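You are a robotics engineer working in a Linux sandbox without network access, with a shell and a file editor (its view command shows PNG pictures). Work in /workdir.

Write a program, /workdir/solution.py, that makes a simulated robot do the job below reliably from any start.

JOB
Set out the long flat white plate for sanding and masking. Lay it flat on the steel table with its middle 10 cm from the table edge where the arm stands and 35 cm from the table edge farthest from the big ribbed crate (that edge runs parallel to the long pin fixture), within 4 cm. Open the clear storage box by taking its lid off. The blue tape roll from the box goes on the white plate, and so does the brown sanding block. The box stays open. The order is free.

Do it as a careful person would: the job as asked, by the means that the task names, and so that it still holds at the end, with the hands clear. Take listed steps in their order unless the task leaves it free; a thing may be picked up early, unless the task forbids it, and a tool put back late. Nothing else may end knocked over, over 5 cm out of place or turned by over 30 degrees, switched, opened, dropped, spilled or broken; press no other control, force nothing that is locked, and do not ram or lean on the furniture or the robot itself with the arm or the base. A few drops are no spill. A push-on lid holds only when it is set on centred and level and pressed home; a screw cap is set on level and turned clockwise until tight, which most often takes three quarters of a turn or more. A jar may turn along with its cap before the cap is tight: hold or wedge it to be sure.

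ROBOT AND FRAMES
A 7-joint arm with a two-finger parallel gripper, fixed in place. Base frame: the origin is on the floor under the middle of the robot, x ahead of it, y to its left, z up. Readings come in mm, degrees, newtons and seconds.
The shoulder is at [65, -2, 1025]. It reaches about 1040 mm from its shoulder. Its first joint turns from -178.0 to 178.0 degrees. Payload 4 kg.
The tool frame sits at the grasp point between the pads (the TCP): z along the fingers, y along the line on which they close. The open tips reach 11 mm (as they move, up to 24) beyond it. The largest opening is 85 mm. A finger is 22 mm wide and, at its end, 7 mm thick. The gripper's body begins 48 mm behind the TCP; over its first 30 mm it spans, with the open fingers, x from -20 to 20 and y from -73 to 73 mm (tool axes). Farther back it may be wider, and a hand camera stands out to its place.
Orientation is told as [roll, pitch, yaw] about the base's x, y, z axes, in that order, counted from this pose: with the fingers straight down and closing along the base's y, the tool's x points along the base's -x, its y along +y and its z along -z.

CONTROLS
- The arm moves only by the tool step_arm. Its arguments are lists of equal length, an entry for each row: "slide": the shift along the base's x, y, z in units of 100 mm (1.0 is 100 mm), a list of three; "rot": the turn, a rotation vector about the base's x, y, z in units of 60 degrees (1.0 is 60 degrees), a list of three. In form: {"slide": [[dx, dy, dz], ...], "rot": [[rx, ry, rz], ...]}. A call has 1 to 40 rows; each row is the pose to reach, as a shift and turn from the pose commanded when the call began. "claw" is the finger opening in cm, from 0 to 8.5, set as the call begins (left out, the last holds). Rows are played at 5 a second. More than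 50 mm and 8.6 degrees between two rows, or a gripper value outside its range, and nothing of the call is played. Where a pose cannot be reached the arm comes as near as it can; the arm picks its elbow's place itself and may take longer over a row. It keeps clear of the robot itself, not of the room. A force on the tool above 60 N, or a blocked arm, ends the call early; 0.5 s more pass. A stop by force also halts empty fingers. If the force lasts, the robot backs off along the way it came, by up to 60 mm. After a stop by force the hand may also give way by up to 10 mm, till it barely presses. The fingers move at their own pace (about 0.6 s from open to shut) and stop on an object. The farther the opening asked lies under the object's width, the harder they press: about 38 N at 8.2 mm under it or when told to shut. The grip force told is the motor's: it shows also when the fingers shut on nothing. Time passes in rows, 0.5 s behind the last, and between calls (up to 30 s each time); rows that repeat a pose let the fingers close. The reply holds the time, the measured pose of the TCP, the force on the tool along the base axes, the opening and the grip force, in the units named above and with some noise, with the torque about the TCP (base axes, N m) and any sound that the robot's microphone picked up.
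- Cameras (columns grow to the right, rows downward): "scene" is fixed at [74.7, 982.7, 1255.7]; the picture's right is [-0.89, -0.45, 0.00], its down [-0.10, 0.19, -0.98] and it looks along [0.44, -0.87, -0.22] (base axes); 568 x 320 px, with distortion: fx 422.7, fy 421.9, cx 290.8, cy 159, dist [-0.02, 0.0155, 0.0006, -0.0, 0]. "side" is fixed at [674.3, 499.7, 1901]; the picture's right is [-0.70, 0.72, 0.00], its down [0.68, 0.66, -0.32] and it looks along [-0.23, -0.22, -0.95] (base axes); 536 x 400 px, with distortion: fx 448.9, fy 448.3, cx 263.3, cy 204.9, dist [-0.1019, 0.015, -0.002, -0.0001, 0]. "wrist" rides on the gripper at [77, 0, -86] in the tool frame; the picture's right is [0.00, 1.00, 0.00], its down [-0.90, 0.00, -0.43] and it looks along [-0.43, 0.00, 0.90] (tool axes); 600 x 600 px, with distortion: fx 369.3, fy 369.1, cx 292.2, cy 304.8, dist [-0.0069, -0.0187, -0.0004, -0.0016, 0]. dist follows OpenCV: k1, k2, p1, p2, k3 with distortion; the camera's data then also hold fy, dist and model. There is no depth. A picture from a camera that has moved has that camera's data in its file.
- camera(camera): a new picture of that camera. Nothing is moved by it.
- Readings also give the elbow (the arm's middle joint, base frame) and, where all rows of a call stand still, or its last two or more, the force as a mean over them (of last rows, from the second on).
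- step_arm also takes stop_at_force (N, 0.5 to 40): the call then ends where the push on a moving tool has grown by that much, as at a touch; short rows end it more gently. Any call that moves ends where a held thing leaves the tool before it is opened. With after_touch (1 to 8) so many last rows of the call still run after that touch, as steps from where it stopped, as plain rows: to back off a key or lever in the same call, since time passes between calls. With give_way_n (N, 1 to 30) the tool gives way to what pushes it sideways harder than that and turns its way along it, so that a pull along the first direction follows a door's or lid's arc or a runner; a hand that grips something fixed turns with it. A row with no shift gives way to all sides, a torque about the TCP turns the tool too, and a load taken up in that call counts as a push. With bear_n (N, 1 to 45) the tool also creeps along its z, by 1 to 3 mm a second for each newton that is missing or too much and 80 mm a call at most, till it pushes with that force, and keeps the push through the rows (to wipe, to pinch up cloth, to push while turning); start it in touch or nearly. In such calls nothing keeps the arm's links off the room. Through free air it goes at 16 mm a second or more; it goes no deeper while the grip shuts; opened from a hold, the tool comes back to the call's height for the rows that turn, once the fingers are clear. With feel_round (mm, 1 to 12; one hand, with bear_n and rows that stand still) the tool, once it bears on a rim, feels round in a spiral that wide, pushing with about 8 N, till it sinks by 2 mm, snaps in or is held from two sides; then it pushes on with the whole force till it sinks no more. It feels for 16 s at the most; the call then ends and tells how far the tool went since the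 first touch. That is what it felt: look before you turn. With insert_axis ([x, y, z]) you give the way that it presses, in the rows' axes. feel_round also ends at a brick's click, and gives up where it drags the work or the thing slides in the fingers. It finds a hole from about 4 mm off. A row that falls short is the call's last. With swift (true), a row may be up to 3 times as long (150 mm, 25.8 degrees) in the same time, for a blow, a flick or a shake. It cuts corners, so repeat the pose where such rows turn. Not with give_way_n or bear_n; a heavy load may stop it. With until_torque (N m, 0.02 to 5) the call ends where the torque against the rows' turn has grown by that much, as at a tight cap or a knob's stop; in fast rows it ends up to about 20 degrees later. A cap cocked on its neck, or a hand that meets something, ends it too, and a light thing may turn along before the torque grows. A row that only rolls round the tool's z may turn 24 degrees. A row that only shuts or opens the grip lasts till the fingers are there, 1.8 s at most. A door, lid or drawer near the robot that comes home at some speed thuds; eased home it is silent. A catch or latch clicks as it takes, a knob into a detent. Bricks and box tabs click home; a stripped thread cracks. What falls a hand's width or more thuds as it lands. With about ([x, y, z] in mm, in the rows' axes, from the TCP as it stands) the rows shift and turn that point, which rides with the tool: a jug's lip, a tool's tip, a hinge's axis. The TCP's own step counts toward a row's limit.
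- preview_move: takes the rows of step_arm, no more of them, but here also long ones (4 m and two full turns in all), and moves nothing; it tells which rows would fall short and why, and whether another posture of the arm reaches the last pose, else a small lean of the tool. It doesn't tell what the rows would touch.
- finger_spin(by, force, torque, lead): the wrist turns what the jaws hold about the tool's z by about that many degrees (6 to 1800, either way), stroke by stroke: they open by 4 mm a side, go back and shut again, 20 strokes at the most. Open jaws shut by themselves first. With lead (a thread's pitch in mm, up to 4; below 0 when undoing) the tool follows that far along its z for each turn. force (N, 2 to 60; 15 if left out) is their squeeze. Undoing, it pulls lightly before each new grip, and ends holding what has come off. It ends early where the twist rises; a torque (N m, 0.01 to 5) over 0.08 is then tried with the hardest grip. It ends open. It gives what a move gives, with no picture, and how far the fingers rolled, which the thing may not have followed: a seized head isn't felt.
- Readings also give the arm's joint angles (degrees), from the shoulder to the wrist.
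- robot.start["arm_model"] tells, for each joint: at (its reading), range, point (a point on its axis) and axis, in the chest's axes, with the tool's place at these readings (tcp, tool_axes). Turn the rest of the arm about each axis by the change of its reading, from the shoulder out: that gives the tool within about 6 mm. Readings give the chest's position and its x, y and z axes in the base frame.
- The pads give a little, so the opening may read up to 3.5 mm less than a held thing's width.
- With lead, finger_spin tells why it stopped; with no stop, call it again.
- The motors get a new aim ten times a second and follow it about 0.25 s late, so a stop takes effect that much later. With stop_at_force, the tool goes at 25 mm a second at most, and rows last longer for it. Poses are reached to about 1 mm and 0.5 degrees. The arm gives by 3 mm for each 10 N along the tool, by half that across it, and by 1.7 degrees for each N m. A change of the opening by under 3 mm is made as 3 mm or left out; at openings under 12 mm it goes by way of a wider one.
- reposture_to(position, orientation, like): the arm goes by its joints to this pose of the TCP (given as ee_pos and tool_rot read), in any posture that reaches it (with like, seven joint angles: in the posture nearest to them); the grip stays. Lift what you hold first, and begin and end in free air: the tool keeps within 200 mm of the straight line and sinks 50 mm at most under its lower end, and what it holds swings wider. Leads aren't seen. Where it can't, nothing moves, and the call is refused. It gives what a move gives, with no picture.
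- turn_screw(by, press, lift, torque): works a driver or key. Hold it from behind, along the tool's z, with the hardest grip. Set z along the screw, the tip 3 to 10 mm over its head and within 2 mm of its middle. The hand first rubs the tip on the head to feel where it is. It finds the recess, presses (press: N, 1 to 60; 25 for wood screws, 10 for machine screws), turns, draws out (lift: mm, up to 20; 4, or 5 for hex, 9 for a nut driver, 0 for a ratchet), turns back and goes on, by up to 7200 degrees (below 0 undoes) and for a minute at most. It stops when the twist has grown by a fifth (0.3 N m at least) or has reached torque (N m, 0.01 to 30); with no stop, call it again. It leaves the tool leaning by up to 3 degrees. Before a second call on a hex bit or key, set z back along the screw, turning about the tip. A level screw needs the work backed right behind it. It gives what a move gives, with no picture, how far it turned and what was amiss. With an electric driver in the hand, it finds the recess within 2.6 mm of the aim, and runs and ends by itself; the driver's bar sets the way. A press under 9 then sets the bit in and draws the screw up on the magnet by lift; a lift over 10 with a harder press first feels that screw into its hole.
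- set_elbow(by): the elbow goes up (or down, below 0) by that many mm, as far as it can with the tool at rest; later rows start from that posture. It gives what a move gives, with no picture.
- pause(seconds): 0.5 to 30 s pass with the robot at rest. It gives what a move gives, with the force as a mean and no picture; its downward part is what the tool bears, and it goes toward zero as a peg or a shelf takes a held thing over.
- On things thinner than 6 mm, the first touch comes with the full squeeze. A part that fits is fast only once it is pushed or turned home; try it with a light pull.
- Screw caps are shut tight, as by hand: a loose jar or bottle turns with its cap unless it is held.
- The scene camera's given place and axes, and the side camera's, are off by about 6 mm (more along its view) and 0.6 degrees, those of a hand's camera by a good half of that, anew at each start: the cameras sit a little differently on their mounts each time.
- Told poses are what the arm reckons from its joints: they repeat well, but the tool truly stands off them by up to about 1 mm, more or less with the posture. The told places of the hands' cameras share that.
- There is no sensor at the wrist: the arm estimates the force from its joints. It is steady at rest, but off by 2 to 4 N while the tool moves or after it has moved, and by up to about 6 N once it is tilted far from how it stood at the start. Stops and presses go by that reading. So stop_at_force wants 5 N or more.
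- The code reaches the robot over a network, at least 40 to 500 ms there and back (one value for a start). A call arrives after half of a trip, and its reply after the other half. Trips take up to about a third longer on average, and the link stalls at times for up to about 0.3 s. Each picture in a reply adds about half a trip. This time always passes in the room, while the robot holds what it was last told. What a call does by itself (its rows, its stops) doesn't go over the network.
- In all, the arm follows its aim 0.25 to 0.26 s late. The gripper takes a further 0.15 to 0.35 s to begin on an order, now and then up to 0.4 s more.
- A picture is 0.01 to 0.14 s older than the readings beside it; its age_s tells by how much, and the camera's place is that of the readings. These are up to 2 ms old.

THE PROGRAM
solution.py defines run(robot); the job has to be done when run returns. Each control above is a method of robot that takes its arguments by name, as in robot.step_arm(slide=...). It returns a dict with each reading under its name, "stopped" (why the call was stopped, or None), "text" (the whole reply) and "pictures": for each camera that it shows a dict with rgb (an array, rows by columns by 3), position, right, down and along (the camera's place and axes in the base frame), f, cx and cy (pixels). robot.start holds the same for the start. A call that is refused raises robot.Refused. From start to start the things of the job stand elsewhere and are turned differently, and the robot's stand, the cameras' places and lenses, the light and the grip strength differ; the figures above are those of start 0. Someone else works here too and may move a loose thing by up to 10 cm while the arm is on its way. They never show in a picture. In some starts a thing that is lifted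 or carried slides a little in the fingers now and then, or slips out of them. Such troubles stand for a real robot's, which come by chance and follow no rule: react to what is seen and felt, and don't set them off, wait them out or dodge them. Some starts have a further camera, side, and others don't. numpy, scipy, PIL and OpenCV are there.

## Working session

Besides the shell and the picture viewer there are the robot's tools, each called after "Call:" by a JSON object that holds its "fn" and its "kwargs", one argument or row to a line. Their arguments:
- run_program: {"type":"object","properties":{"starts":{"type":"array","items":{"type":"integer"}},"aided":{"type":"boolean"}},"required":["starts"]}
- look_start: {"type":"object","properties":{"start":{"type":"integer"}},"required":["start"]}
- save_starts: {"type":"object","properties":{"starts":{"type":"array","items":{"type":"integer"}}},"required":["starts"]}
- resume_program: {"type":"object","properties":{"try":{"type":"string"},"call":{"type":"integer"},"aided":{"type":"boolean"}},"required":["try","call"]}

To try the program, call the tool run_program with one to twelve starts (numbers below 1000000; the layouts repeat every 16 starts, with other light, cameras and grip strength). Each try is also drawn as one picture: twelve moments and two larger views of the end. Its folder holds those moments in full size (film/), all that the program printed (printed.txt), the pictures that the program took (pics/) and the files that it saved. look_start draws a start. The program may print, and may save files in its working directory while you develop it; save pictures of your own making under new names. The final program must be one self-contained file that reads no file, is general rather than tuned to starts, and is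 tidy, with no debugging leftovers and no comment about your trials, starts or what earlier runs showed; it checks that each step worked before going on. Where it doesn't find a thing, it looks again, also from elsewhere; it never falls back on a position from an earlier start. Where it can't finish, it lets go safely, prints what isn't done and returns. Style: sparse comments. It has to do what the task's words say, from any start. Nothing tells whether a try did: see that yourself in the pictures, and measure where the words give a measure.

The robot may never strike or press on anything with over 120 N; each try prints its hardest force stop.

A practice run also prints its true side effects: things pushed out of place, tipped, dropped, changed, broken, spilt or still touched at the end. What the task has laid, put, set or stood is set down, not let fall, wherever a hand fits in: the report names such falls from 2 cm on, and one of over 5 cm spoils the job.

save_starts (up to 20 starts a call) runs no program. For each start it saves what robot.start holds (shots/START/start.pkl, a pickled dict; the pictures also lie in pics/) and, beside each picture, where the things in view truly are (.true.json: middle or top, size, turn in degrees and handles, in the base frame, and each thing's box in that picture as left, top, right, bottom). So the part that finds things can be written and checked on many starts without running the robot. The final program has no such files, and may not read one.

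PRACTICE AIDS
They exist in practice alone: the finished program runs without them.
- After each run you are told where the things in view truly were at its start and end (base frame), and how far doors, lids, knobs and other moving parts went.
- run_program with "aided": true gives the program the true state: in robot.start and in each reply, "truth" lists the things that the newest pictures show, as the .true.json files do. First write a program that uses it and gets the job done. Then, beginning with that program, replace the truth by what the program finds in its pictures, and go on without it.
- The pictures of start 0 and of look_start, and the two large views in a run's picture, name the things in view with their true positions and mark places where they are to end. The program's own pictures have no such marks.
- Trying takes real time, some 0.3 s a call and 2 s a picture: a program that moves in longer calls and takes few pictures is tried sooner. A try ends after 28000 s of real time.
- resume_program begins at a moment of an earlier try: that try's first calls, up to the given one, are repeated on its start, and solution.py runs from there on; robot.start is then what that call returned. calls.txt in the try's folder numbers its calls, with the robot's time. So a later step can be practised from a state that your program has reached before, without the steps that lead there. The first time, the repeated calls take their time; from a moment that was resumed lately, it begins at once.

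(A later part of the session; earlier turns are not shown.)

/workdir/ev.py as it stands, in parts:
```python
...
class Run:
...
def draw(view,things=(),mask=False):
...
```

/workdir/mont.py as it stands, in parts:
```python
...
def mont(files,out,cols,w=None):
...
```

```bash
cd /workdir && ls && cat mk.sh tr.sh && cat src/a_head.py src/b_arm.py
```

```text
__pycache__
ds.py
ev.py
exp.py
geo.py
kin.py
ks.py
lib0.py
mk.sh
mont.py
pics
plan_test.py
reach.py
runs
shots
solution.py
src
start0
summ.py
summ2.py
t1.py
t2.py
tr.sh
v
#!/bin/bash
# usage: mk.sh aided | dev | final
cd /workdir/src
case $1 in
aided) cat a_head.py b_arm.py aided.py d_job.py dev.py > ../solution.py;;
dev) cat a_head.py b_arm.py c_eye.py d_job.py dev.py > ../solution.py;;
final) cat a_head.py b_arm.py c_eye.py d_job.py > ../solution.py;;
esac
python3 -m py_compile ../solution.py
#!/bin/bash
# tr.sh run from to
awk -v a=$2 -v b=$3 '/^[0-9]/{n=$1} n>=a&&n<=b' /workdir/runs/$1/trace.txt | grep -v ' pause ' | sed -E 's/ q \[[^]]*\]//; s/step_ //; s/, /,/g' | cut -c1-200
"""Lay the white plate out, open the storage box, and put the tape roll and the sanding block on the plate.

Lengths are in mm and angles in degrees. A pose is [x, y, z, heading, lean, roll]: the heading points from
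the fingers to the hand camera, the lean tips the fingers that way, and the roll tips them sideways.
"""
from dataclasses import dataclass, replace
from itertools import product

import cv2
import numpy as np
from scipy.ndimage import map_coordinates
from scipy.optimize import minimize
from scipy.spatial.transform import Rotation

TABLE_Z = 900.0
TABLE_BARE = (570.0, 960.0)  # depth and length of the top that is free of fixtures
GOAL = (100.0, 350.0)  # from the near edge and from the edge farthest from the crate

PLATE = (460.0, 76.0, 6.0)
LID = (378.0, 224.0, 17.0)
BOX = (353.0, 207.0, 126.0)
TAPE = (74.0, 74.0, 24.0)
BLOCK = (110.0, 62.0, 30.0)
DISH = (150.0, 150.0, 42.0)
LID_TOP = TABLE_Z + 135
LID_OVERHANG = 11.0  # beyond the box's wall
DISH_FLOOR = TABLE_Z + 18
PACK_TOP = TABLE_Z + 78

SHOULDER = np.array([60.0, 0.0, 1025.0])
UPPER_ARM, FOREARM, HAND = 420.0, 314.0, 309.5
OPEN = 85.0
CLEAR_Z = LID_TOP + 65
UP = np.array([0.0, 0.0, 1.0])
FLIP = np.diag([1.0, -1.0, -1.0])
ZERO_ROTATION = np.diag([-1.0, 1.0, -1.0])


class Trouble(Exception):
    """A step did not work out."""


def wrap(angle, period=360.0):
    return (angle + period / 2) % period - period / 2


def direction(angle):
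    return np.array([np.cos(np.radians(angle)), np.sin(np.radians(angle))])


def azimuth(point):
    return np.degrees(np.arctan2(point[1] - SHOULDER[1], point[0] - SHOULDER[0]))


def facing(angle, wanted, period=180.0):
    """The equivalent of an angle that lies nearest to the wanted one."""
    return wanted + wrap(angle - wanted, period)


@dataclass
class Thing:
    """A block or disc, placed by the middle of its top. Its length lies along the angle."""
    xy: np.ndarray
    top: float
    angle: float
    size: tuple
    slope: float = 0.0
    bank: float = 0.0

    @property
    def centre(self):
        return np.r_[self.xy, self.top]

    @property
    def frame(self):
        return Rotation.from_euler('ZYX', [self.angle, -self.slope, self.bank], degrees=True).as_matrix()

    @property
    def axes(self):
        return np.array([direction(self.angle), direction(self.angle + 90)])

    @property
    def round(self):
        return self.size[0] == self.size[1]

    @property
    def bottom(self):
        return self.top - self.size[2]

    def local(self, points):
        return (np.asarray(points)[..., :2] - self.xy) @ self.axes.T

    def world(self, points):
        return np.asarray(points) @ self.axes + self.xy

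    def distance(self, points):
        """Horizontal distance from the outline, below 0 inside it."""
        local = self.local(points)
        if self.round:
            return np.linalg.norm(local, axis=-1) - self.size[0] / 2
        beyond = np.abs(local) - np.array(self.size[:2]) / 2
        return np.linalg.norm(np.maximum(beyond, 0), axis=-1) + np.minimum(beyond.max(axis=-1), 0)

    def extent(self, axis):
        return np.abs(self.axes @ axis) @ self.size[:2] / 2

    def gap(self, other):
        """The least horizontal room between this block and another thing."""
        if other.round:
            return self.distance(other.xy) - other.size[0] / 2
        return np.max([np.abs((self.xy - other.xy) @ axis) - self.extent(axis) - other.extent(axis)
                       for axis in (*self.axes, *other.axes)], axis=0)


def rotation(pose):
    return Rotation.from_euler('ZXY', [pose[3], pose[5], -pose[4]], degrees=True).as_matrix() @ FLIP


def shifted(pose, offset):
    return np.r_[pose[:3] + offset, pose[3:]]


def at_height(pose, z):
    return np.r_[pose[:2], z, pose[3:]]


def tip_length(opening):
    return np.interp(opening, [0, 20, 40, 60, 76, 85], [24.2, 23.8, 22, 18.5, 14.5, 11])


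def tip_drop(opening, lean):
    """How far the fingertips reach below the TCP."""
    along, across = direction(lean)
    return tip_length(opening) * along + 11 * abs(across)


def reachable(pose):
    """Whether the arm gets there with its elbow up and some range to spare."""
    fingers = rotation(pose)[:, 2]
    wrist = pose[:3] - HAND * fingers - SHOULDER
    span = np.linalg.norm(wrist)
    if not 255 < span < 722 or np.hypot(*wrist[:2]) < 130 or abs(pose[3] - azimuth(pose)) > 150:
        return False
    line = wrist / span
    rise = UP - line * line[2]
    along = (UPPER_ARM ** 2 - FOREARM ** 2 + span ** 2) / (2 * span)
    elbow = line * along + rise / np.linalg.norm(rise) * np.sqrt(UPPER_ARM ** 2 - along ** 2)
    return (wrist - elbow) @ fingers / FOREARM > np.cos(np.radians(111))


def raised(pose, z):
    """The pose at a height of z or more, moved radially if that brings it within reach."""
    high = at_height(pose, max(z, pose[2]))
    outward = np.r_[direction(azimuth(pose)), 0]
    options = (shifted(high, outward * shift) for shift in sorted(range(-200, 201, 10), key=abs))
    return next(filter(reachable, options), high)


def viewpoint(target, distance, heading=None):
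    """A pose whose camera sees the target above the fingers, as steeply as reach allows."""
    heading = azimuth(target) if heading is None else heading
    for scale in (1, 0.85, 0.7):
        for lean in sorted(range(-10, 70, 4), key=lambda value: abs(value - 20)):
            pose = np.array([0, 0, 0, heading, lean, 0], float)
            pose[:3] = target - rotation(pose) @ (CAMERA_PLACE + CAMERA_AIM * distance * scale)
            if reachable(pose):
                return pose
    raise Trouble('no viewpoint within reach')


CAMERA_PLACE = np.array([77.0, 0.0, -86.0])
CAMERA_AIM = np.array([-0.29, 0.0, 0.957])


class Arm:
    def __init__(self, robot):
        self.robot = robot
        self.reading = robot.start

    @property
    def pose(self):
        position = np.array(self.reading['ee_pos'], float)
        matrix = Rotation.from_euler('xyz', self.reading['tool_rot'], degrees=True).as_matrix() @ ZERO_ROTATION
        heading, roll, lean = Rotation.from_matrix(matrix @ FLIP).as_euler('ZXY', degrees=True)
        return np.r_[position, facing(heading, azimuth(position), 360), -lean, roll]

    @property
    def opening(self):
        return self.reading['grip_width']

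    def rows(self, poses):
        start = self.pose
        turns = [Rotation.from_matrix(rotation(pose) @ rotation(start).T).as_rotvec(degrees=True) for pose in poses]
        return dict(slide=[((pose[:3] - start[:3]) / 100).tolist() for pose in poses],
                    rot=[(turn / 60).tolist() for turn in turns])

    def play(self, poses, **options):
        """Run one call. True if it ended at a touch that was asked for."""
        self.reading = self.robot.step_arm(**self.rows(poses), **options)
        reason = self.reading['stopped']
        if reason and 'as much as was asked' in reason:
            return True
        if reason:
            raise Trouble(reason)
        if np.linalg.norm(self.pose[:3] - poses[-1][:3]) > 12:
            raise Trouble('the arm fell short of a pose')
        return False

    def move(self, goal, step=30.0, **options):
        start = self.pose
        change = goal - start
        count = int(max(np.linalg.norm(change[:3]) / step, np.abs(change[3:]).sum() / 5.5)) + 1
        shares = np.arange(1, count + 1) / count
        if count > 3 and 'stop_at_force' not in options:
            shares = np.r_[0.3 / count, shares[:-1], 1 - 0.3 / count, 1]
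        poses = [start + change * share for share in shares]
        for first in range(0, len(poses), 30):
            if self.play(poses[first:first + 30], **options):
                return True
        return False

    def feel(self, goal, force=6.0):
        """Go slowly toward a pose. True if something was touched on the way."""
        return self.move(goal, step=4.0, stop_at_force=force)

    def rise(self, height, step=15.0):
        self.move(shifted(self.pose, UP * height), step)

    def reposture(self, goal):
        bearing = azimuth(goal)
        angles = Rotation.from_matrix(rotation(goal) @ ZERO_ROTATION).as_euler('xyz', degrees=True)
        self.reading = self.robot.reposture_to(position=goal[:3].tolist(), orientation=angles.tolist(),
                                               like=[bearing, 20, 0, 60, 0, 90, goal[3] - bearing])
        if self.reading['stopped']:
            raise Trouble(self.reading['stopped'])

    def travel(self, goal, height=CLEAR_Z, step=40.0):
        """Go to a pose by way of a height that clears what stands on the table."""
        if self.pose[2] < height - 3:
            self.move(raised(self.pose, height), step)
        over = raised(goal, height)
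        self.move(over, step)
        if goal[2] < height:
            self.move(goal, step)

    def grip(self, opening):
        self.play([self.pose] * 3, claw=opening / 10)

    def picture(self):
        self.reading = self.robot.pause(seconds=0.5)
        return self.robot.camera(camera='wrist')['pictures']['wrist']
```

```bash
cd /workdir && cat src/c_eye.py src/d_job.py
```

```text
CAMERA_AXES = np.array([[0, 1, 0], [-0.904, 0, -0.4276], [-0.4276, 0, 0.904]])  # right, down, along
# Edges of the open right pad in the tool frame: start, end, and the way from dark to light.
PAD_EDGES = (((11, 44.3, -25), (11, 44.3, 3), (0, 1, 0)),
             ((11, 49.5, -25), (11, 49.5, -4), (0, -1, 0)),
             ((11, 45.0, -26.5), (11, 48.8, -26.5), (0, 0, 1)),
             ((-11, 42.5, -24), (-11, 42.5, 3), (-1, 0, 0)),
             ((-6, 42.5, 11), (6, 42.5, 11), (0, 0, 1)))
CELL = 4.0
AREA = np.array([[120.0, -360.0], [1120.0, 1120.0]])


def sample(image, pixels):
    return map_coordinates(image, [pixels[..., 1], pixels[..., 0]], order=1, mode='constant')


def blurred(image, sigma):
    return cv2.GaussianBlur(image, (0, 0), sigma)


def edge_field(image):
    """Edge strength from 0 to 1, as a complex number whose phase is twice the gradient's direction."""
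    across, down = (cv2.Sobel(image, cv2.CV_32F, *order, scale=1 / 8) for order in ((1, 0), (0, 1)))
    power = (across ** 2 + down ** 2).mean(axis=2) + 9
    return np.dstack([(across ** 2 - down ** 2).mean(axis=2) / power, 2 * (across * down).mean(axis=2) / power])


def as_complex(field):
    return np.ascontiguousarray(field, np.float32).view(np.complex64)[..., 0]


class View:
    """An undistorted picture of the hand camera, with the camera's place corrected by how it sits on its mount."""

    def __init__(self, picture, opening):
        self.lens = np.array([[picture['f'], 0, picture['cx']], [0, picture.get('fy', picture['f']), picture['cy']],
                              [0, 0, 1]])
        rgb = np.asarray(picture['rgb'], np.float32)
        self.shape = rgb.shape[:2]
        maps = cv2.initUndistortRectifyMap(self.lens, np.array(picture.get('dist', [0.0] * 5), float), None, self.lens,
                                           self.shape[::-1], cv2.CV_32FC1)
        self.rgb = blurred(cv2.remap(rgb, *maps, cv2.INTER_LINEAR, borderMode=cv2.BORDER_REPLICATE), 0.7)
        told = np.array([picture[name] for name in ('right', 'down', 'along')], float)
        self.tool = told.T @ CAMERA_AXES
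        self.tcp = np.array(picture['position']) - self.tool @ CAMERA_PLACE
        self.opening = opening
        self.fields = {}

    def mount(self, error):
        self.origin = self.tcp + self.tool @ (CAMERA_PLACE + error[:3])
        self.axes = CAMERA_AXES @ Rotation.from_rotvec(error[3:], degrees=True).as_matrix().T @ self.tool.T

    def project(self, points):
        image = (np.asarray(points) - self.origin) @ (self.lens @ self.axes).T
        return image[..., :2] / np.maximum(image[..., 2:], 1)

    def project_tool(self, points):
        return self.project(self.tcp + np.asarray(points) @ self.tool.T)

    def mask_hand(self):
        self.free = np.zeros(self.shape, np.float32)
        self.free[3:-3, 3:-3] = 1
        half, tip = self.opening / 2, tip_length(self.opening)
        parts = [[(x, side * y, z) for x in (-width, width) for y, z in corners] for side in (-1, 1)
                 for width, corners in ((12, [(half - 1, tip + 1), (half + 11, tip + 1), (half + 17, tip - 10),
                                              (half + 17, tip - 40), (half - 1, tip - 40)]),
                                        (15, [(half + 8, tip - 38), (half + 30, tip - 38), (80, -45), (80, -70),
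                                              (half - 5, -70)]))]
        for part in parts + [list(product((-22, 22), (-40, 40), (-54, -70)))]:
            cv2.fillConvexPoly(self.free, cv2.convexHull(self.project_tool(part).clip(-2e3, 2e3).astype(np.int32)), 0)

    def field(self, sigma):
        if sigma not in self.fields:
            field = edge_field(self.rgb) * self.free[..., None]
            self.fields[sigma] = as_complex(blurred(field, sigma) * np.hypot(1, sigma / 1.5))
        return self.fields[sigma]

    def support(self, points, tangents, sigma):
        """How well the picture's edges follow a model at each point, and whether the point is in view."""
        pixels = self.project(points)
        way = (self.project(points + tangents) - pixels) @ [1, 1j]
        return -(sample(self.field(sigma), pixels) * np.conj(way) / (way + 1e-9)).real, sample(self.free, pixels)

    def flatten(self, image, z, corner, cell, shape):
        """The picture laid onto a level plane: columns follow x and rows follow y."""
        plane = np.array([[cell, 0, corner[0]], [0, cell, corner[1]], [0, 0, z]]) - np.outer(self.origin, [0, 0, 1])
        return cv2.warpPerspective(image, self.lens @ self.axes @ plane, tuple(map(int, shape)),
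                                   flags=cv2.INTER_LINEAR | cv2.WARP_INVERSE_MAP)


def mount_error(views):
    """How the camera sits on its mount (shift and turn), from where the open pads appear."""
    shares = np.linspace(0, 1, 8)[:, None]
    points, tangents, lighter = (np.vstack([part, part * [1, -1, 1]]) for part in np.concatenate(
        [np.broadcast_arrays(start + shares * (np.subtract(end, start)), np.subtract(end, start) / 20, way)
         for start, end, way in PAD_EDGES], axis=1))
    grey = np.log(np.median([view.rgb.mean(axis=2) for view in views], axis=0) + 15)
    view = views[0]

    def cost(error, image, reach):
        view.mount(error * [1, 1, 1, 0.2, 0.2, 0.2])
        pixels = view.project_tool(points)
        normal = (view.project_tool(points + tangents) - pixels) @ [[0, 1], [-1, 0]]
        normal *= np.sign(((view.project_tool(points + lighter) - pixels) * normal).sum(axis=1, keepdims=True))
        normal *= reach / np.linalg.norm(normal, axis=1, keepdims=True)
        step = sample(image, pixels + normal) - sample(image, pixels - normal)
        return -np.tanh(2 * step).mean() + 2e-4 * error[:3] @ error[:3] + 2e-3 * error[3:] @ error[3:]

    soft = blurred(grey, 2.0)
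    error = min((np.r_[shift, 0, 0, 0] for shift in product(np.arange(-7.5, 8, 1.5), repeat=3)),
                key=lambda guess: cost(guess, soft, 3))
    for image, reach in ((soft, 3), (grey, 1)):
        error = minimize(cost, error, (image, reach), method='BFGS', options=dict(eps=0.05, maxiter=30)).x
    return error * [1, 1, 1, 0.2, 0.2, 0.2]


def ring(radius, count, centre=(0, 0, 0)):
    """Points of a circle, each followed by its tangent."""
    spokes = np.c_[direction(np.arange(count) * 360 / count).T, np.zeros(count)]
    return np.c_[centre + radius * spokes, np.cross(UP, spokes)]


def rectangle(size, spacing, corner=4.0, z=0.0):
    rows = []
    for axis, side in product((0, 1), (-1, 1)):
        for place in np.linspace(-1, 1, max(4, int(size[axis] / spacing))) * (size[axis] / 2 - corner):
            row = np.zeros(6)
            row[[axis, 1 - axis, 2, 3 + axis]] = place, side * size[1 - axis] / 2, z, 1
            rows.append(row)
    return np.array(rows)


def support(thing, model, views, sigma):
    """The edge support of a placed model: its sum over the views at each point, and the count of those views."""
    frame = thing.frame
    points, tangents = thing.centre + model[:, :3] @ frame.T, model[:, 3:] @ frame.T
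    return np.sum([view.support(points, tangents, sigma) for view in views], axis=0)


def quality(thing, model, views):
    """The mean support of the part in view; a model that is mostly out of view scores low."""
    total, count = support(thing, model, views, 1.0)
    return total.sum() / max(count.sum(), 0.3 * len(model))


def fit(thing, model, views, sigmas=(4.0, 2.0, 1.0), free=3):
    """Move a thing onto the edges. The free values are x, y, angle, height, slope and bank, in that order."""
    lever = np.degrees(2 / np.array(thing.size[:2]).clip(60))

    def moved(change):
        x, y, turn, rise, slope, bank = np.r_[change, np.zeros(6 - free)]
        return replace(thing, xy=thing.xy + (x, y), angle=thing.angle + turn * lever[0], top=thing.top + 2 * rise,
                       slope=thing.slope + 2 * slope * lever[0], bank=thing.bank + 2 * bank * lever[1])

    def cost(change, sigma):
        return -support(moved(change), model, views, sigma)[0].mean() + 1e-5 * change @ change

    change = np.zeros(free)
    for sigma in sigmas:
        simplex = change + np.vstack([np.zeros(free), np.eye(free) * sigma])
        change = minimize(cost, change, (sigma,), method='Nelder-Mead',
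                          options=dict(initial_simplex=simplex, xatol=0.1 * sigma, fatol=1.0)).x
    return moved(change)


class Search:
    """Tries a model at every place of an area, on the pictures' edges as laid onto level planes."""

    def __init__(self, views, area, margin):
        self.views, self.corner, self.margin = views, area[0], int(margin / CELL) + 2
        self.cells = ((area[1] - area[0]) / CELL).astype(int)
        self.layers = {}

    def layer(self, z):
        if z not in self.layers:
            shape = self.cells + 2 * self.margin
            where = z, self.corner - CELL * (self.margin + 0.25), CELL / 2, 2 * shape
            total, count = 0, 0
            for view in self.views:
                free = cv2.erode(view.flatten(view.free, *where), np.ones((3, 3)))
                total = total + edge_field(view.flatten(view.rgb, *where)) * free[..., None]
                count = count + free
            mean = cv2.resize(total / np.maximum(count, 1)[..., None], tuple(shape), interpolation=cv2.INTER_AREA)
            self.layers[z] = as_complex(blurred(mean, 0.8))
        return self.layers[z]

    def best(self, thing, model):
        """The best place for a thing at its given height and attitude, with its score."""
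        frame = thing.frame
        points, ways = model[:, :3] @ frame.T, (model[:, 3:] @ frame.T)[:, :2] @ [1, 1j]
        heights = thing.top + np.round(points[:, 2] / 12) * 12
        total = np.zeros(self.cells[::-1], np.float32)
        for (x, y), z, way in zip(np.round(points[:, :2] / CELL).astype(int) + self.margin, heights, ways):
            part = self.layer(round(z))[y:y + self.cells[1], x:x + self.cells[0]]
            total -= (part * np.complex64(np.conj(way) / way)).real
        row, column = np.unravel_index(total.argmax(), total.shape)
        return total[row, column] / len(model), replace(thing, xy=self.corner + CELL * np.array([column, row]))


def candidates(views, guesses, model, area, count):
    """The best few distinct placings among the guessed heights and attitudes."""
    search = Search(views, area, np.linalg.norm(model[:, :3], axis=1).max())
    found = []
    for _, thing in sorted((search.best(guess, model) for guess in guesses), key=lambda hit: -hit[0]):
        if all(np.linalg.norm(thing.centre - other.centre) > 15 or abs(wrap(thing.angle - other.angle, 180)) > 7
               for other in found):
            found.append(thing)
    return found[:count]


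def around(xy, reach):
    return np.array([xy - reach, xy + reach])


PLATE_HOLES = np.vstack([ring(radius, 8, (side * x, side * y, 0)) for side in (-1, 1)
                         for x, y, radius in ((180, 0, 4.5), (50, 0, 4.5), (22, 0, 3), (0, 25, 3))])
PLATE_EDGES = np.vstack([rectangle(PLATE, 10), PLATE_HOLES])
SURVEY = ((480, 5, 1340, 32), (560, 30, 1330, 32), (560, 66, 1330, 32), (290, 35, 1250, 20))
HOVER = 35.0


def polar_pose(radius, bearing, z, lean):
    return np.r_[SHOULDER[:2] + radius * direction(bearing), z, bearing, lean, 0]


def over(xy, z, heading, lean):
    """The pose with the TCP at a height and the fingertips above a point."""
    return np.r_[xy - direction(heading) * 11 * np.sin(np.radians(lean)), z, heading, lean, 0]


def least_lean(stops):
    """The lean nearest to upright at which every (xy, z, heading) is within reach, or None."""
    for lean in sorted(range(-30, 41, 2), key=abs):
        if all(reachable(over(*stop, lean)) for stop in stops):
            return lean
    return None


class LidGrip:
    """Poses that pinch the middle of a lid's long edge, one finger under its skirt and one on top."""

    def __init__(self, pitch, side):
        self.pitch, self.side = pitch, side
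        self.depth = (LID_OVERHANG - 0.7) / np.cos(np.radians(pitch))

    def pose(self, tip, heading, opening):
        """The pose that puts the tip of the lower pad at a point, the fingers pointing along the heading."""
        pose = np.r_[tip, heading + 90 * self.side, 0, (self.pitch - 90) * self.side]
        axes = rotation(pose)
        return shifted(pose, axes[:, 1] * self.side * opening / 2 - axes[:, 2] * tip_length(opening))

    def pinch(self, tilt):
        cosine, sine = direction(self.pitch - tilt)
        return (LID[2] + self.depth * sine) / cosine

    def hinged(self, edge, heading, tilt, hinge, opening=None):
        """The pose at the edge of a lid that is tilted about a hinge, given as (ahead, above) of that edge."""
        ahead = np.r_[direction(heading), 0]
        cosine, sine = direction(tilt)
        forward = hinge[0] * (1 - cosine) - hinge[1] * sine + self.depth * direction(self.pitch)[0]
        upward = hinge[1] * (1 - cosine) + hinge[0] * sine - self.depth * direction(self.pitch)[1]
        return self.pose(edge + ahead * forward + UP * upward, heading, opening or self.pinch(tilt))

    def ready(self, edge, heading):
        return self.pose(edge - np.r_[direction(heading) * 18, 12], heading, 50)

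    def opening_arc(self, edge, heading):
        ahead = np.r_[direction(heading), 0]
        tilts = np.r_[0.3, 0.6, 1, 1.5, 2, 3, 4, 5, np.linspace(6, self.pitch, 22)]
        return [self.hinged(edge + ahead * 6 * tilt / self.pitch, heading, tilt, (LID[1] - 9, 8)) for tilt in tilts]

    def laying_arc(self, edge, heading):
        ahead = np.r_[direction(heading), 0]
        return [self.hinged(edge + ahead * 20 * (1 - tilt / self.pitch), heading, tilt, (LID[1], 0), 45)
                for tilt in np.linspace(self.pitch - 4.5, 5.5, 14)]


def near_edge(lid):
    """The bottom middle of the long edge that faces the robot, and the heading from there across the lid."""
    heading = facing(lid.angle + 90, azimuth(lid.xy))
    return np.r_[lid.xy - direction(heading) * LID[1] / 2, lid.bottom], heading


class Job:
    def __init__(self, robot):
        self.arm = Arm(robot)
        self.eye = Eye(self.arm)
        self.table = self.dish = self.box = self.lid = self.plate = self.tape = self.block = None
        self.box_open = False

    def look_from(self, pose):
        self.arm.travel(pose)
        return self.eye.look()

    def look_at(self, thing, distance, heading=None):
        return self.look_from(viewpoint(np.r_[thing.xy, thing.top], distance, heading))

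    def survey(self):
        self.arm.grip(OPEN)
        self.arm.reposture(polar_pose(*SURVEY[0]))
        views = [self.look_from(polar_pose(*place)) for place in SURVEY]
        self.table = find_table(views)
        self.plate = find_plate(views)
        self.box = find_box(views)
        self.dish = find_dish(views)
        self.block = find_block(views)

    @property
    def goal(self):
        return self.table.world([GOAL[0], -GOAL[1]])

    def lid_grip(self):
        edge, heading = near_edge(self.box)
        for side, pitch in product((1, -1), (36, 39, 42, 45, 48)):
            grip = LidGrip(pitch, side)
            top = grip.opening_arc(edge, heading)[-1]
            if all(map(reachable, (grip.ready(edge, heading), top, shifted(top, UP * 40)))):
                return grip
        raise Trouble('the lid is out of reach')

    def lid_spot(self, plate, grip):
        """The roomiest place on the bare table where the hand can lay the lid, and how much room it has."""
        places = self.table.world(list(product(range(130, 460, 10), range(-800, -120, 10))))
        options = []
        for turn in range(0, 61, 10):
            heading = self.table.angle + turn
            lids = Thing(places, TABLE_Z + LID[2], heading + 90, LID)
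            hands = Thing(places - direction(heading) * (LID[1] / 2 + 25), 0, heading, (50, 40, 0))
            depth, along = self.table.local(places).T
            deep, long = map(lids.extent, self.table.axes)
            room = np.min([depth - deep, TABLE_BARE[0] - depth - deep, 25 - (along + long) / 3,
                           TABLE_BARE[1] + along - long, lids.gap(self.box) - 10, lids.gap(plate),
                           lids.gap(self.dish), hands.gap(plate), hands.gap(self.dish) - 60,
                           hands.gap(self.box) - 90], axis=0)
            merit = np.minimum(room, 45) - 0.1 * turn - 0.02 * self.box.distance(places)
            options += [(merit[i], room[i], replace(lids, xy=places[i])) for i in np.flatnonzero(room > 3)]
        for _, room, spot in sorted(options, key=lambda option: -option[0]):
            edge, heading = near_edge(spot)
            poses = [grip.hinged(edge, heading, tilt, (LID[1], 0)) for tilt in (0, grip.pitch)]
            if all(map(reachable, poses + [shifted(poses[1], UP * 160)])):
                return spot, room
        return None, 0

    def plate_spot(self):
        """At the goal, clear of the dish and the box, and as nearly along the table's edge as room allows."""
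        shifts = np.array([(0, 0)] + [direction(angle) * size for angle in range(0, 360, 30) for size in (7, 14)])
        options = []
        for turn in range(-90, 90, 5):
            spots = Thing(self.goal + shifts, TABLE_Z + PLATE[2], self.table.angle + 90 + turn, PLATE)
            room = np.minimum(spots.gap(self.dish), spots.gap(self.box) - 8)
            cost = 10 * np.maximum(0, 18 - room) + 1.5 * np.linalg.norm(shifts, axis=1) + abs(turn)
            best = cost.argmin()
            if room[best] > 4:
                options.append((cost[best], replace(spots, xy=spots.xy[best])))
        if not options:
            raise Trouble('there is no room for the plate')
        options.sort(key=lambda option: option[0])
        if self.box_open:
            return options[0][1]
        grip, chosen, lowest = self.lid_grip(), None, np.inf
        for cost, spot in options:
            if cost < lowest:
                cost += 4 * max(0, 22 - self.lid_spot(spot, grip)[1])
                if cost < lowest:
                    chosen, lowest = spot, cost
        return chosen

    def plate_grasp(self, spot):
        """The poses that take the plate by its middle and that lay it on a spot."""
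        here = facing(self.plate.angle, azimuth(self.plate.xy))
        there = facing(spot.angle, azimuth(spot.xy) + 20)
        high = max(self.plate.bottom, self.dish.top) + 15 + HOVER
        lean = least_lean([(self.plate.xy, high, here), (spot.xy, high, there), (spot.xy, TABLE_Z, there)])
        if lean is None:
            raise Trouble('the plate is out of reach')
        drop = tip_drop(OPEN, lean)
        return over(self.plate.xy, self.plate.bottom + drop, here, lean), over(spot.xy, TABLE_Z + drop, there, lean)

    def lay_plate(self):
        arm = self.arm
        spot = self.plate_spot()
        self.plate = find_plate([self.look_at(self.plate, 260)], self.plate)
        for _ in range(4):
            grasp, _ = self.plate_grasp(spot)
            seen = find_plate([self.look_from(shifted(grasp, UP * HOVER))], self.plate)
            moved = np.linalg.norm(seen.xy - self.plate.xy)
            self.plate = seen
            if moved < 6:
                break
        grasp, down = self.plate_grasp(spot)
        arm.move(shifted(grasp, UP * 14))
        arm.feel(shifted(grasp, UP * -8))
        if arm.pose[2] > grasp[2] + 3.5:
            raise Trouble('a finger landed on the plate')
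        arm.rise(tip_drop(PLATE[1], grasp[4]) - tip_drop(OPEN, grasp[4]) - 0.3)
        arm.grip(0)
        if abs(arm.opening - PLATE[1]) > 4:
            raise Trouble('the plate is not between the fingers')
        find_plate([self.eye.look()], self.plate)
        arm.rise(25, step=8)
        arm.move(at_height(down, arm.pose[2]), step=25)
        arm.move(shifted(down, UP * 22), step=20)
        find_plate([self.eye.look()], spot)
        if not arm.feel(shifted(down, UP * -6)):
            raise Trouble('the plate did not meet the table')
        arm.grip(OPEN)
        arm.rise(40)
        self.plate = find_plate([self.look_at(spot, 330)], spot)

    def open_box(self):
        arm = self.arm
        self.box = find_box([self.look_at(self.box, 380)], self.box)
        edge, heading = near_edge(self.box)
        grip = self.lid_grip()
        ready = grip.ready(edge, heading)
        spot, _ = self.lid_spot(self.plate, grip)
        if spot is None:
            raise Trouble('there is no room for the lid')
        ahead = np.r_[direction(heading), 0]
        find_box([self.look_from(raised(shifted(ready, ahead * -25), CLEAR_Z))], self.box)
        arm.move(shifted(ready, ahead * -10), claw=5.0)
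        find_box([self.eye.look()], self.box)
        if not arm.feel(shifted(ready, ahead * 45), 5):
            raise Trouble('the box was not felt')
        edge = edge + ahead * ((arm.pose[:3] - ready[:3]) @ ahead - 18 - LID_OVERHANG)
        arm.move(grip.hinged(edge, heading, 0, (0, 0)), step=4)
        arm.grip(0)
        arm.play(grip.opening_arc(edge, heading))
        if abs(arm.opening - LID[2]) > 5:
            raise Trouble('the lid is not between the fingers')
        arm.move(shifted(arm.pose, UP * 40 + ahead * 15), step=10)
        self.eye.look()
        edge, heading = near_edge(spot)
        down = grip.hinged(edge, heading, grip.pitch, (LID[1], 0))
        arm.move(at_height(down, arm.pose[2]), step=20)
        arm.move(shifted(down, UP * 25), step=20)
        arm.feel(down)
        arm.grip(45)
        arm.play(grip.laying_arc(edge, heading))
        arm.feel(shifted(arm.pose, UP * -18), 5)
        ahead = np.r_[direction(heading), 0]
        arm.move(shifted(arm.pose, ahead * -30 + UP * 1.5), step=4)
        arm.move(shifted(arm.pose, ahead * -15 + UP * 80))
        arm.grip(OPEN)
        self.lid = find_lid([self.look_at(spot, 420)], spot)
        self.box_open = True

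    def grasp_for(self, thing, xy):
        """The poses that take the tape or the block and that set it on the plate at xy."""
        bearing = azimuth(thing.xy)
        if thing.round:
            best, there = facing(self.box.angle, bearing + 20), azimuth(xy)
            headings = [best + np.sign(bearing - best) * turn for turn in range(0, 91, 15)]
        else:
            best, there = facing(thing.angle, bearing), facing(self.plate.angle, azimuth(xy) + 20)
            headings = [best]
        high = thing.bottom + 95
        for here in headings:
            lean = least_lean([(thing.xy, high, here), (xy, high, there), (xy, self.plate.top, there)])
            if lean is not None and (here == headings[-1] or abs(lean) <= 8 + abs(here - best) / 3):
                height = tip_drop(OPEN, lean) + thing.size[2] * 0.4
                return over(thing.xy, thing.bottom + height, here, lean), over(xy, self.plate.top + height, there, lean)
        raise Trouble('out of reach')

    def put_on_plate(self, thing, find, along):
        arm = self.arm
        xy = self.plate.xy + direction(facing(self.plate.angle, 90)) * along
        thing = find([self.look_at(thing, 260)], thing)
        for _ in range(4):
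            grasp, _ = self.grasp_for(thing, xy)
            seen = find([self.look_from(shifted(grasp, UP * 60))], thing)
            moved = np.linalg.norm(seen.xy - thing.xy)
            thing = seen
            if moved < 6:
                break
        grasp, down = self.grasp_for(thing, xy)
        arm.move(shifted(grasp, UP * 30))
        if arm.feel(grasp):
            raise Trouble('a finger landed on something')
        arm.grip(0)
        if abs(arm.opening - thing.size[1]) > 6:
            raise Trouble('nothing between the fingers')
        find([self.eye.look()], thing)
        arm.rise(70)
        arm.move(at_height(down, arm.pose[2]))
        arm.move(shifted(down, UP * 20), step=20)
        find([self.eye.look()], thing)
        arm.feel(shifted(down, UP * -8))
        arm.grip(OPEN)
        arm.rise(50)
        return replace(thing, xy=xy, top=self.plate.top + thing.size[2], angle=down[3])

    def run(self):
        self.survey()
        self.lay_plate()
        self.open_box()
        self.tape = find_tape([self.look_at(self.box, 330)])
        self.tape = self.put_on_plate(self.tape, find_tape, 70)
        self.block = self.put_on_plate(self.block, find_block, -60)
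        self.look_at(self.plate, 330)


def run(robot):
    Job(robot).run()
```

```bash
cd /workdir && cat src/aided.py src/dev.py ds.py ev.py t2.py mont.py
```

```text
TRUTH = {}
class Eye:
    def __init__(s, arm): s.arm = arm
    def look(s): return s.arm.picture()
def _t(name, size, turn=0):
    t = TRUTH[name]
    return Thing(np.array(t['centre'][:2], float), t['foot_top_z'][1], t['yaw'] + turn, size)
def find_table(v):
    c = TRUTH['bare table strip']['top']; return Thing(np.array([c[0] - 130, c[1] + 605.]), 900, 0, (0, 1, 0))
def find_plate(v, n=None): return _t('flat white plate', PLATE)
def find_box(v, n=None): return replace(_t('clear storage box', LID, 90), top=LID_TOP)
def find_lid(v, n=None): return n
def find_dish(v, n=None): return _t('steel parts dish', DISH)
def find_block(v, n=None): return _t('sanding block', BLOCK)
def find_tape(v, n=None): return _t('tape roll', TAPE)




import json as _json, sys as _sys, traceback as _tb
_LOG = []
_SEEN = {}
def _where():
    f = _sys._getframe(2); out = []
    while f:
        if f.f_code.co_name in ('survey', 'lay_plate', 'open_box', 'put_on_plate', 'run') or (isinstance(f.f_locals.get('self'), Job) and f.f_code.co_name not in ('look_from', 'look_at')):
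            out.append('%s:%d' % (f.f_code.co_name, f.f_lineno))
        f = f.f_back
    return out[0] if out else ''
class _Spy:
    def __init__(s, robot):
        s.r = robot; s.start = robot.start; s.Refused = robot.Refused; s.n = 0; s.f = open('trace.txt', 'w'); s.note(robot.start); s.last = robot.start
    def note(s, r):
        for t in r.get('truth', []):
            if 'TRUTH' in globals(): TRUTH[t['name']] = t
            if 'yaw' in t and 'centre' in t and t['name'] != 'sealed pack of bushes':
                key = (tuple(t['centre']), t['yaw'], t['tilt'])
                old = _SEEN.get(t['name'])
                if old is None or np.abs(np.subtract(old[0], key[0])).max() > 1.5 or abs(wrap(old[1] - key[1])) > 1.5 or abs(old[2] - key[2]) > 1.5:
                    _SEEN[t['name']] = key; print('      TRUE', t['name'], *key, file=s.f)
    def __getattr__(s, name):
        def call(**kw):
            w = _where()
            try: r = getattr(s.r, name)(**kw)
            except s.Refused as e:
                print('REFUSED', w, name, str(e)[:200], file=s.f); s.f.flush(); raise
            s.n += 1
            if name == 'camera':
                _LOG.append(dict(n=s.n, where=w, truth=r.get('truth'), ee_pos=s.last['ee_pos'], tool_rot=s.last['tool_rot'], w=s.last['grip_width']))
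                _json.dump(_LOG, open('log.json', 'w')); print(s.n, w, 'camera', len(_LOG) - 1, file=s.f)
            elif 'ee_pos' in r:
                s.last = r
                extra = [(k, v) for k, v in r.items() if k not in ('stopped', 'text', 'time', 'ee_pos', 'tool_rot', 'force', 'mean force', 'ft_torque', 'grip_width', 'grasp_force', 'joint angles', 'elbow', 'chest position', 'chest axes', 'truth', 'pictures', 'stopped in row', "joints allow a turn about the tool's z of", 'arm_model')]
                print(s.n, w, name[:5], len(kw.get('slide', [])), 't', r['time'], r['ee_pos'], [round(v) for v in r['tool_rot']], 'F', r['force'], 'w', r['grip_width'], 'q', [round(v) for v in r['joint angles']], ('TOUCH' if 'as much as' in (r['stopped'] or '') else (r['stopped'] or '')[:90]), str([e for e in extra if 'stopped' not in e[0]] or '')[:200], file=s.f)
            s.note(r)
            for t in r.get('truth', []):
                if t['name'] == 'storage box lid' and 'tool_rot' in r and abs(r['tool_rot'][0]) > 38 and name != 'camera':
                    R = Rotation.from_euler('xyz', r['tool_rot'], degrees=True).as_matrix() @ ZERO_ROTATION; o = r['grip_width']; tl = np.radians(t['tilt'])
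                    u = R[:, 2] * [1, 1, 0]; u /= np.linalg.norm(u)
                    e = np.array(t['centre']) + UP * .3 - 112 * (u * np.cos(tl) - UP * np.sin(tl)) - 8.5 * (u * np.sin(tl) + UP * np.cos(tl))
                    tip = r['ee_pos'] + R[:, 2] * tip_length(o) - R[:, 1] * o / 2
                    print('      overlap %.1f gap %.1f' % ((tip - e) @ R[:, 2], (e - tip) @ R[:, 1]), file=s.f)
            s.f.flush()
            return r
        return call
_run = run
def run(robot):
    spy = _Spy(robot)
    try: _run(spy)
    except Exception:
        print('CRASH', _tb.format_exc().strip().split('\n')[-1], [(f.name, f.lineno) for f in _tb.extract_tb(_sys.exc_info()[2])][2:])
        spy.camera(camera='wrist')
import json,glob,numpy as np,cv2
from geo import load
def views(run):
    log=json.load(open(f'/workdir/runs/{run}/log.json'))
    fs=sorted(glob.glob(f'/workdir/runs/{run}/pics/*_wrist.png'))[1:]
    for l,f in zip(log,fs):
        l['file']=f;l['T']={t['name']:t for t in l['truth'] or []}
    return log
import time,pickle,os
exec(open('/workdir/src/a_head.py').read()+open('/workdir/src/b_arm.py').read()+open('/workdir/src/c_eye.py').read()+open('/workdir/src/d_job.py').read())
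from ds import views as _views, load
from mont import mont
class Run:
    def __init__(s,name,n=4):
        s.name=name;s.log=_views(name);s.v={}
        vs=[View(load(l['file']),l['w']) for l in s.log[:n]]
        s.err=mount_error(vs)
    def __getitem__(s,i):
        if i not in s.v:
            l=s.log[i];v=View(load(l['file']),l['w']);v.mount(s.err);v.mask_hand();s.v[i]=v
        return s.v[i]
    def true(s,i,name):
        for l in s.log[i::-1]+s.log[i:]:
            if name in l['T']: return l['T'][name]
def draw(view,things=(),mask=False):
    im=view.rgb[...,::-1].clip(0,255).astype(np.uint8).copy()
    if mask: im[view.free==0]=im[view.free==0]//2+[0,0,80]
    for t,col in things:
        if t is None: continue
        r=direction(np.arange(0,360,7.5)).T
        if not t.round: r=r/np.abs(r).max(1,keepdims=True)
        P=t.centre+np.c_[r*t.size[:2]/2,np.zeros(len(r))]@t.frame.T
        cv2.polylines(im,[(view.project(P).clip(-3000,3000)*8).astype(np.int32)],True,col,1,cv2.LINE_AA,3)
    return im
RUNS=['010_start0','011_start1','013_start2','011_start3','011_start4','013_start5','011_start6','011_start7','011_start8','013_start9','013_start10','013_start11','013_start12']
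exec(open('ev.py').read())
np.set_printoptions(suppress=True,precision=2,linewidth=200)
D=[]
for n in RUNS:
    r=Run(n);out=[]
    idx=[i for i in (0,1,4,5,6,7,8) if i<len(r.log)-1]
    T={}
    for i in idx:
        t=r.true(i,'flat white plate');T[i]=Thing(np.array(t['centre'][:2]),t['centre'][2]+3,t['yaw'],PLATE)
        if i in (0,1,4,5,6): T[i].top=1041
        if i==8: T[i].top=906
        f=fit(T[i],PLATE_EDGES,[r[i]],free=4)
        if i in (1,4,5,8): out.append(np.r_[T[i].local(f.xy),f.top-T[i].top,quality(f,PLATE_HOLES,[r[i]]),quality(f,rectangle(PLATE,10),[r[i]])])
    print(n,*out)
    if len(out)==4:D.append(out)
print(np.mean(D,0),np.std(D,0))
import cv2,sys,numpy as np
def mont(files,out,cols,w=None):
    ims=[cv2.imread(f) if isinstance(f,str) else f for f in files]
    ims=[i if i is not None else np.zeros((100,100,3),np.uint8) for i in ims]
    if w: ims=[cv2.resize(i,(w,int(i.shape[0]*w/i.shape[1])),interpolation=cv2.INTER_AREA if w<i.shape[1] else cv2.INTER_CUBIC) for i in ims]
    H=max(i.shape[0] for i in ims);W=max(i.shape[1] for i in ims)
    rows=(len(ims)+cols-1)//cols
    M=np.zeros((rows*H,cols*W,3),np.uint8)
    for k,i in enumerate(ims):
        r,c=divmod(k,cols);M[r*H:r*H+i.shape[0],c*W:c*W+i.shape[1]]=i
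    cv2.imwrite(out,M)
if __name__=='__main__':
    mont(sys.argv[4:],sys.argv[1],int(sys.argv[2]),int(sys.argv[3]) or None)
```

```bash
cd /workdir && ls runs && python3 - <<'E'
exec(open('ev.py').read())
r=Run('011_start1')
print([ (i,l['where']) for i,l in enumerate(r.log)])
for k,t in r.log[0]['T'].items(): print(k,t)
mont([draw(r[i]) for i in (0,1,2,3,8,9,13,14,15)],'v/a.png',3,500)
E
```

```text
003_start0
004_start0
005_start0
006_start0
007_start0
008_start0
009_start0
010_start0
010_start3
011_start1
011_start2
011_start3
011_start4
011_start5
011_start6
011_start7
011_start8
012_start5
013_start10
013_start11
013_start12
013_start2
013_start5
013_start9
[(0, 'survey:344'), (1, 'survey:344'), (2, 'survey:344'), (3, 'survey:344'), (4, 'lay_plate:425'), (5, 'lay_plate:428'), (6, 'lay_plate:442'), (7, 'lay_plate:446'), (8, 'lay_plate:451'), (9, 'open_box:455'), (10, 'open_box:463'), (11, 'open_box:465'), (12, 'open_box:475'), (13, 'open_box:489'), (14, 'run:541'), (15, 'put_on_plate:512'), (16, 'put_on_plate:515'), (17, 'put_on_plate:527'), (18, 'put_on_plate:531'), (19, 'put_on_plate:512'), (20, 'put_on_plate:515'), (21, 'put_on_plate:527'), (22, 'put_on_plate:531'), (23, 'run:544')]
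flat white plate {'name': 'flat white plate', 'centre': [620.0, 232.0, 1038.0], 'size': [460.0, 76.0, 6.0], 'yaw': 180.0, 'tilt': 0, 'foot_top_z': [1035.0, 1041.0]}
bare table strip {'name': 'bare table strip', 'top': [370.0, 295.0, 900.0], 'size': [256.0, 1200.0], 'yaw': 180.0}
clear storage box {'name': 'clear storage box', 'centre': [642.0, 237.0, 963.0], 'size': [207.0, 353.0, 126.0], 'yaw': -174.0, 'tilt': 0, 'foot_top_z': [900.0, 1026.0]}
tape roll {'name': 'tape roll', 'centre': [651.0, 345.0, 990.0], 'size': [76.0, 72.0, 24.0], 'yaw': 180.0, 'tilt': 0, 'foot_top_z': [978.0, 1002.0]}
sanding block {'name': 'sanding block', 'centre': [360.0, 252.0, 933.0], 'size': [110.0, 62.0, 30.0], 'yaw': 180.0, 'tilt': 0, 'foot_top_z': [918.0, 948.0]}
storage box lid {'name': 'storage box lid', 'centre': [642.0, 237.0, 1026.0], 'size': [224.0, 378.0, 17.0], 'yaw': -174.0, 'tilt': 0, 'foot_top_z': [1018.0, 1035.0]}
label roll {'name': 'label roll', 'centre': [676.0, 156.0, 960.0], 'size': [113.0, 113.0, 56.0], 'yaw': -174.0, 'tilt': 90, 'foot_top_z': [904.0, 1017.0]}
```

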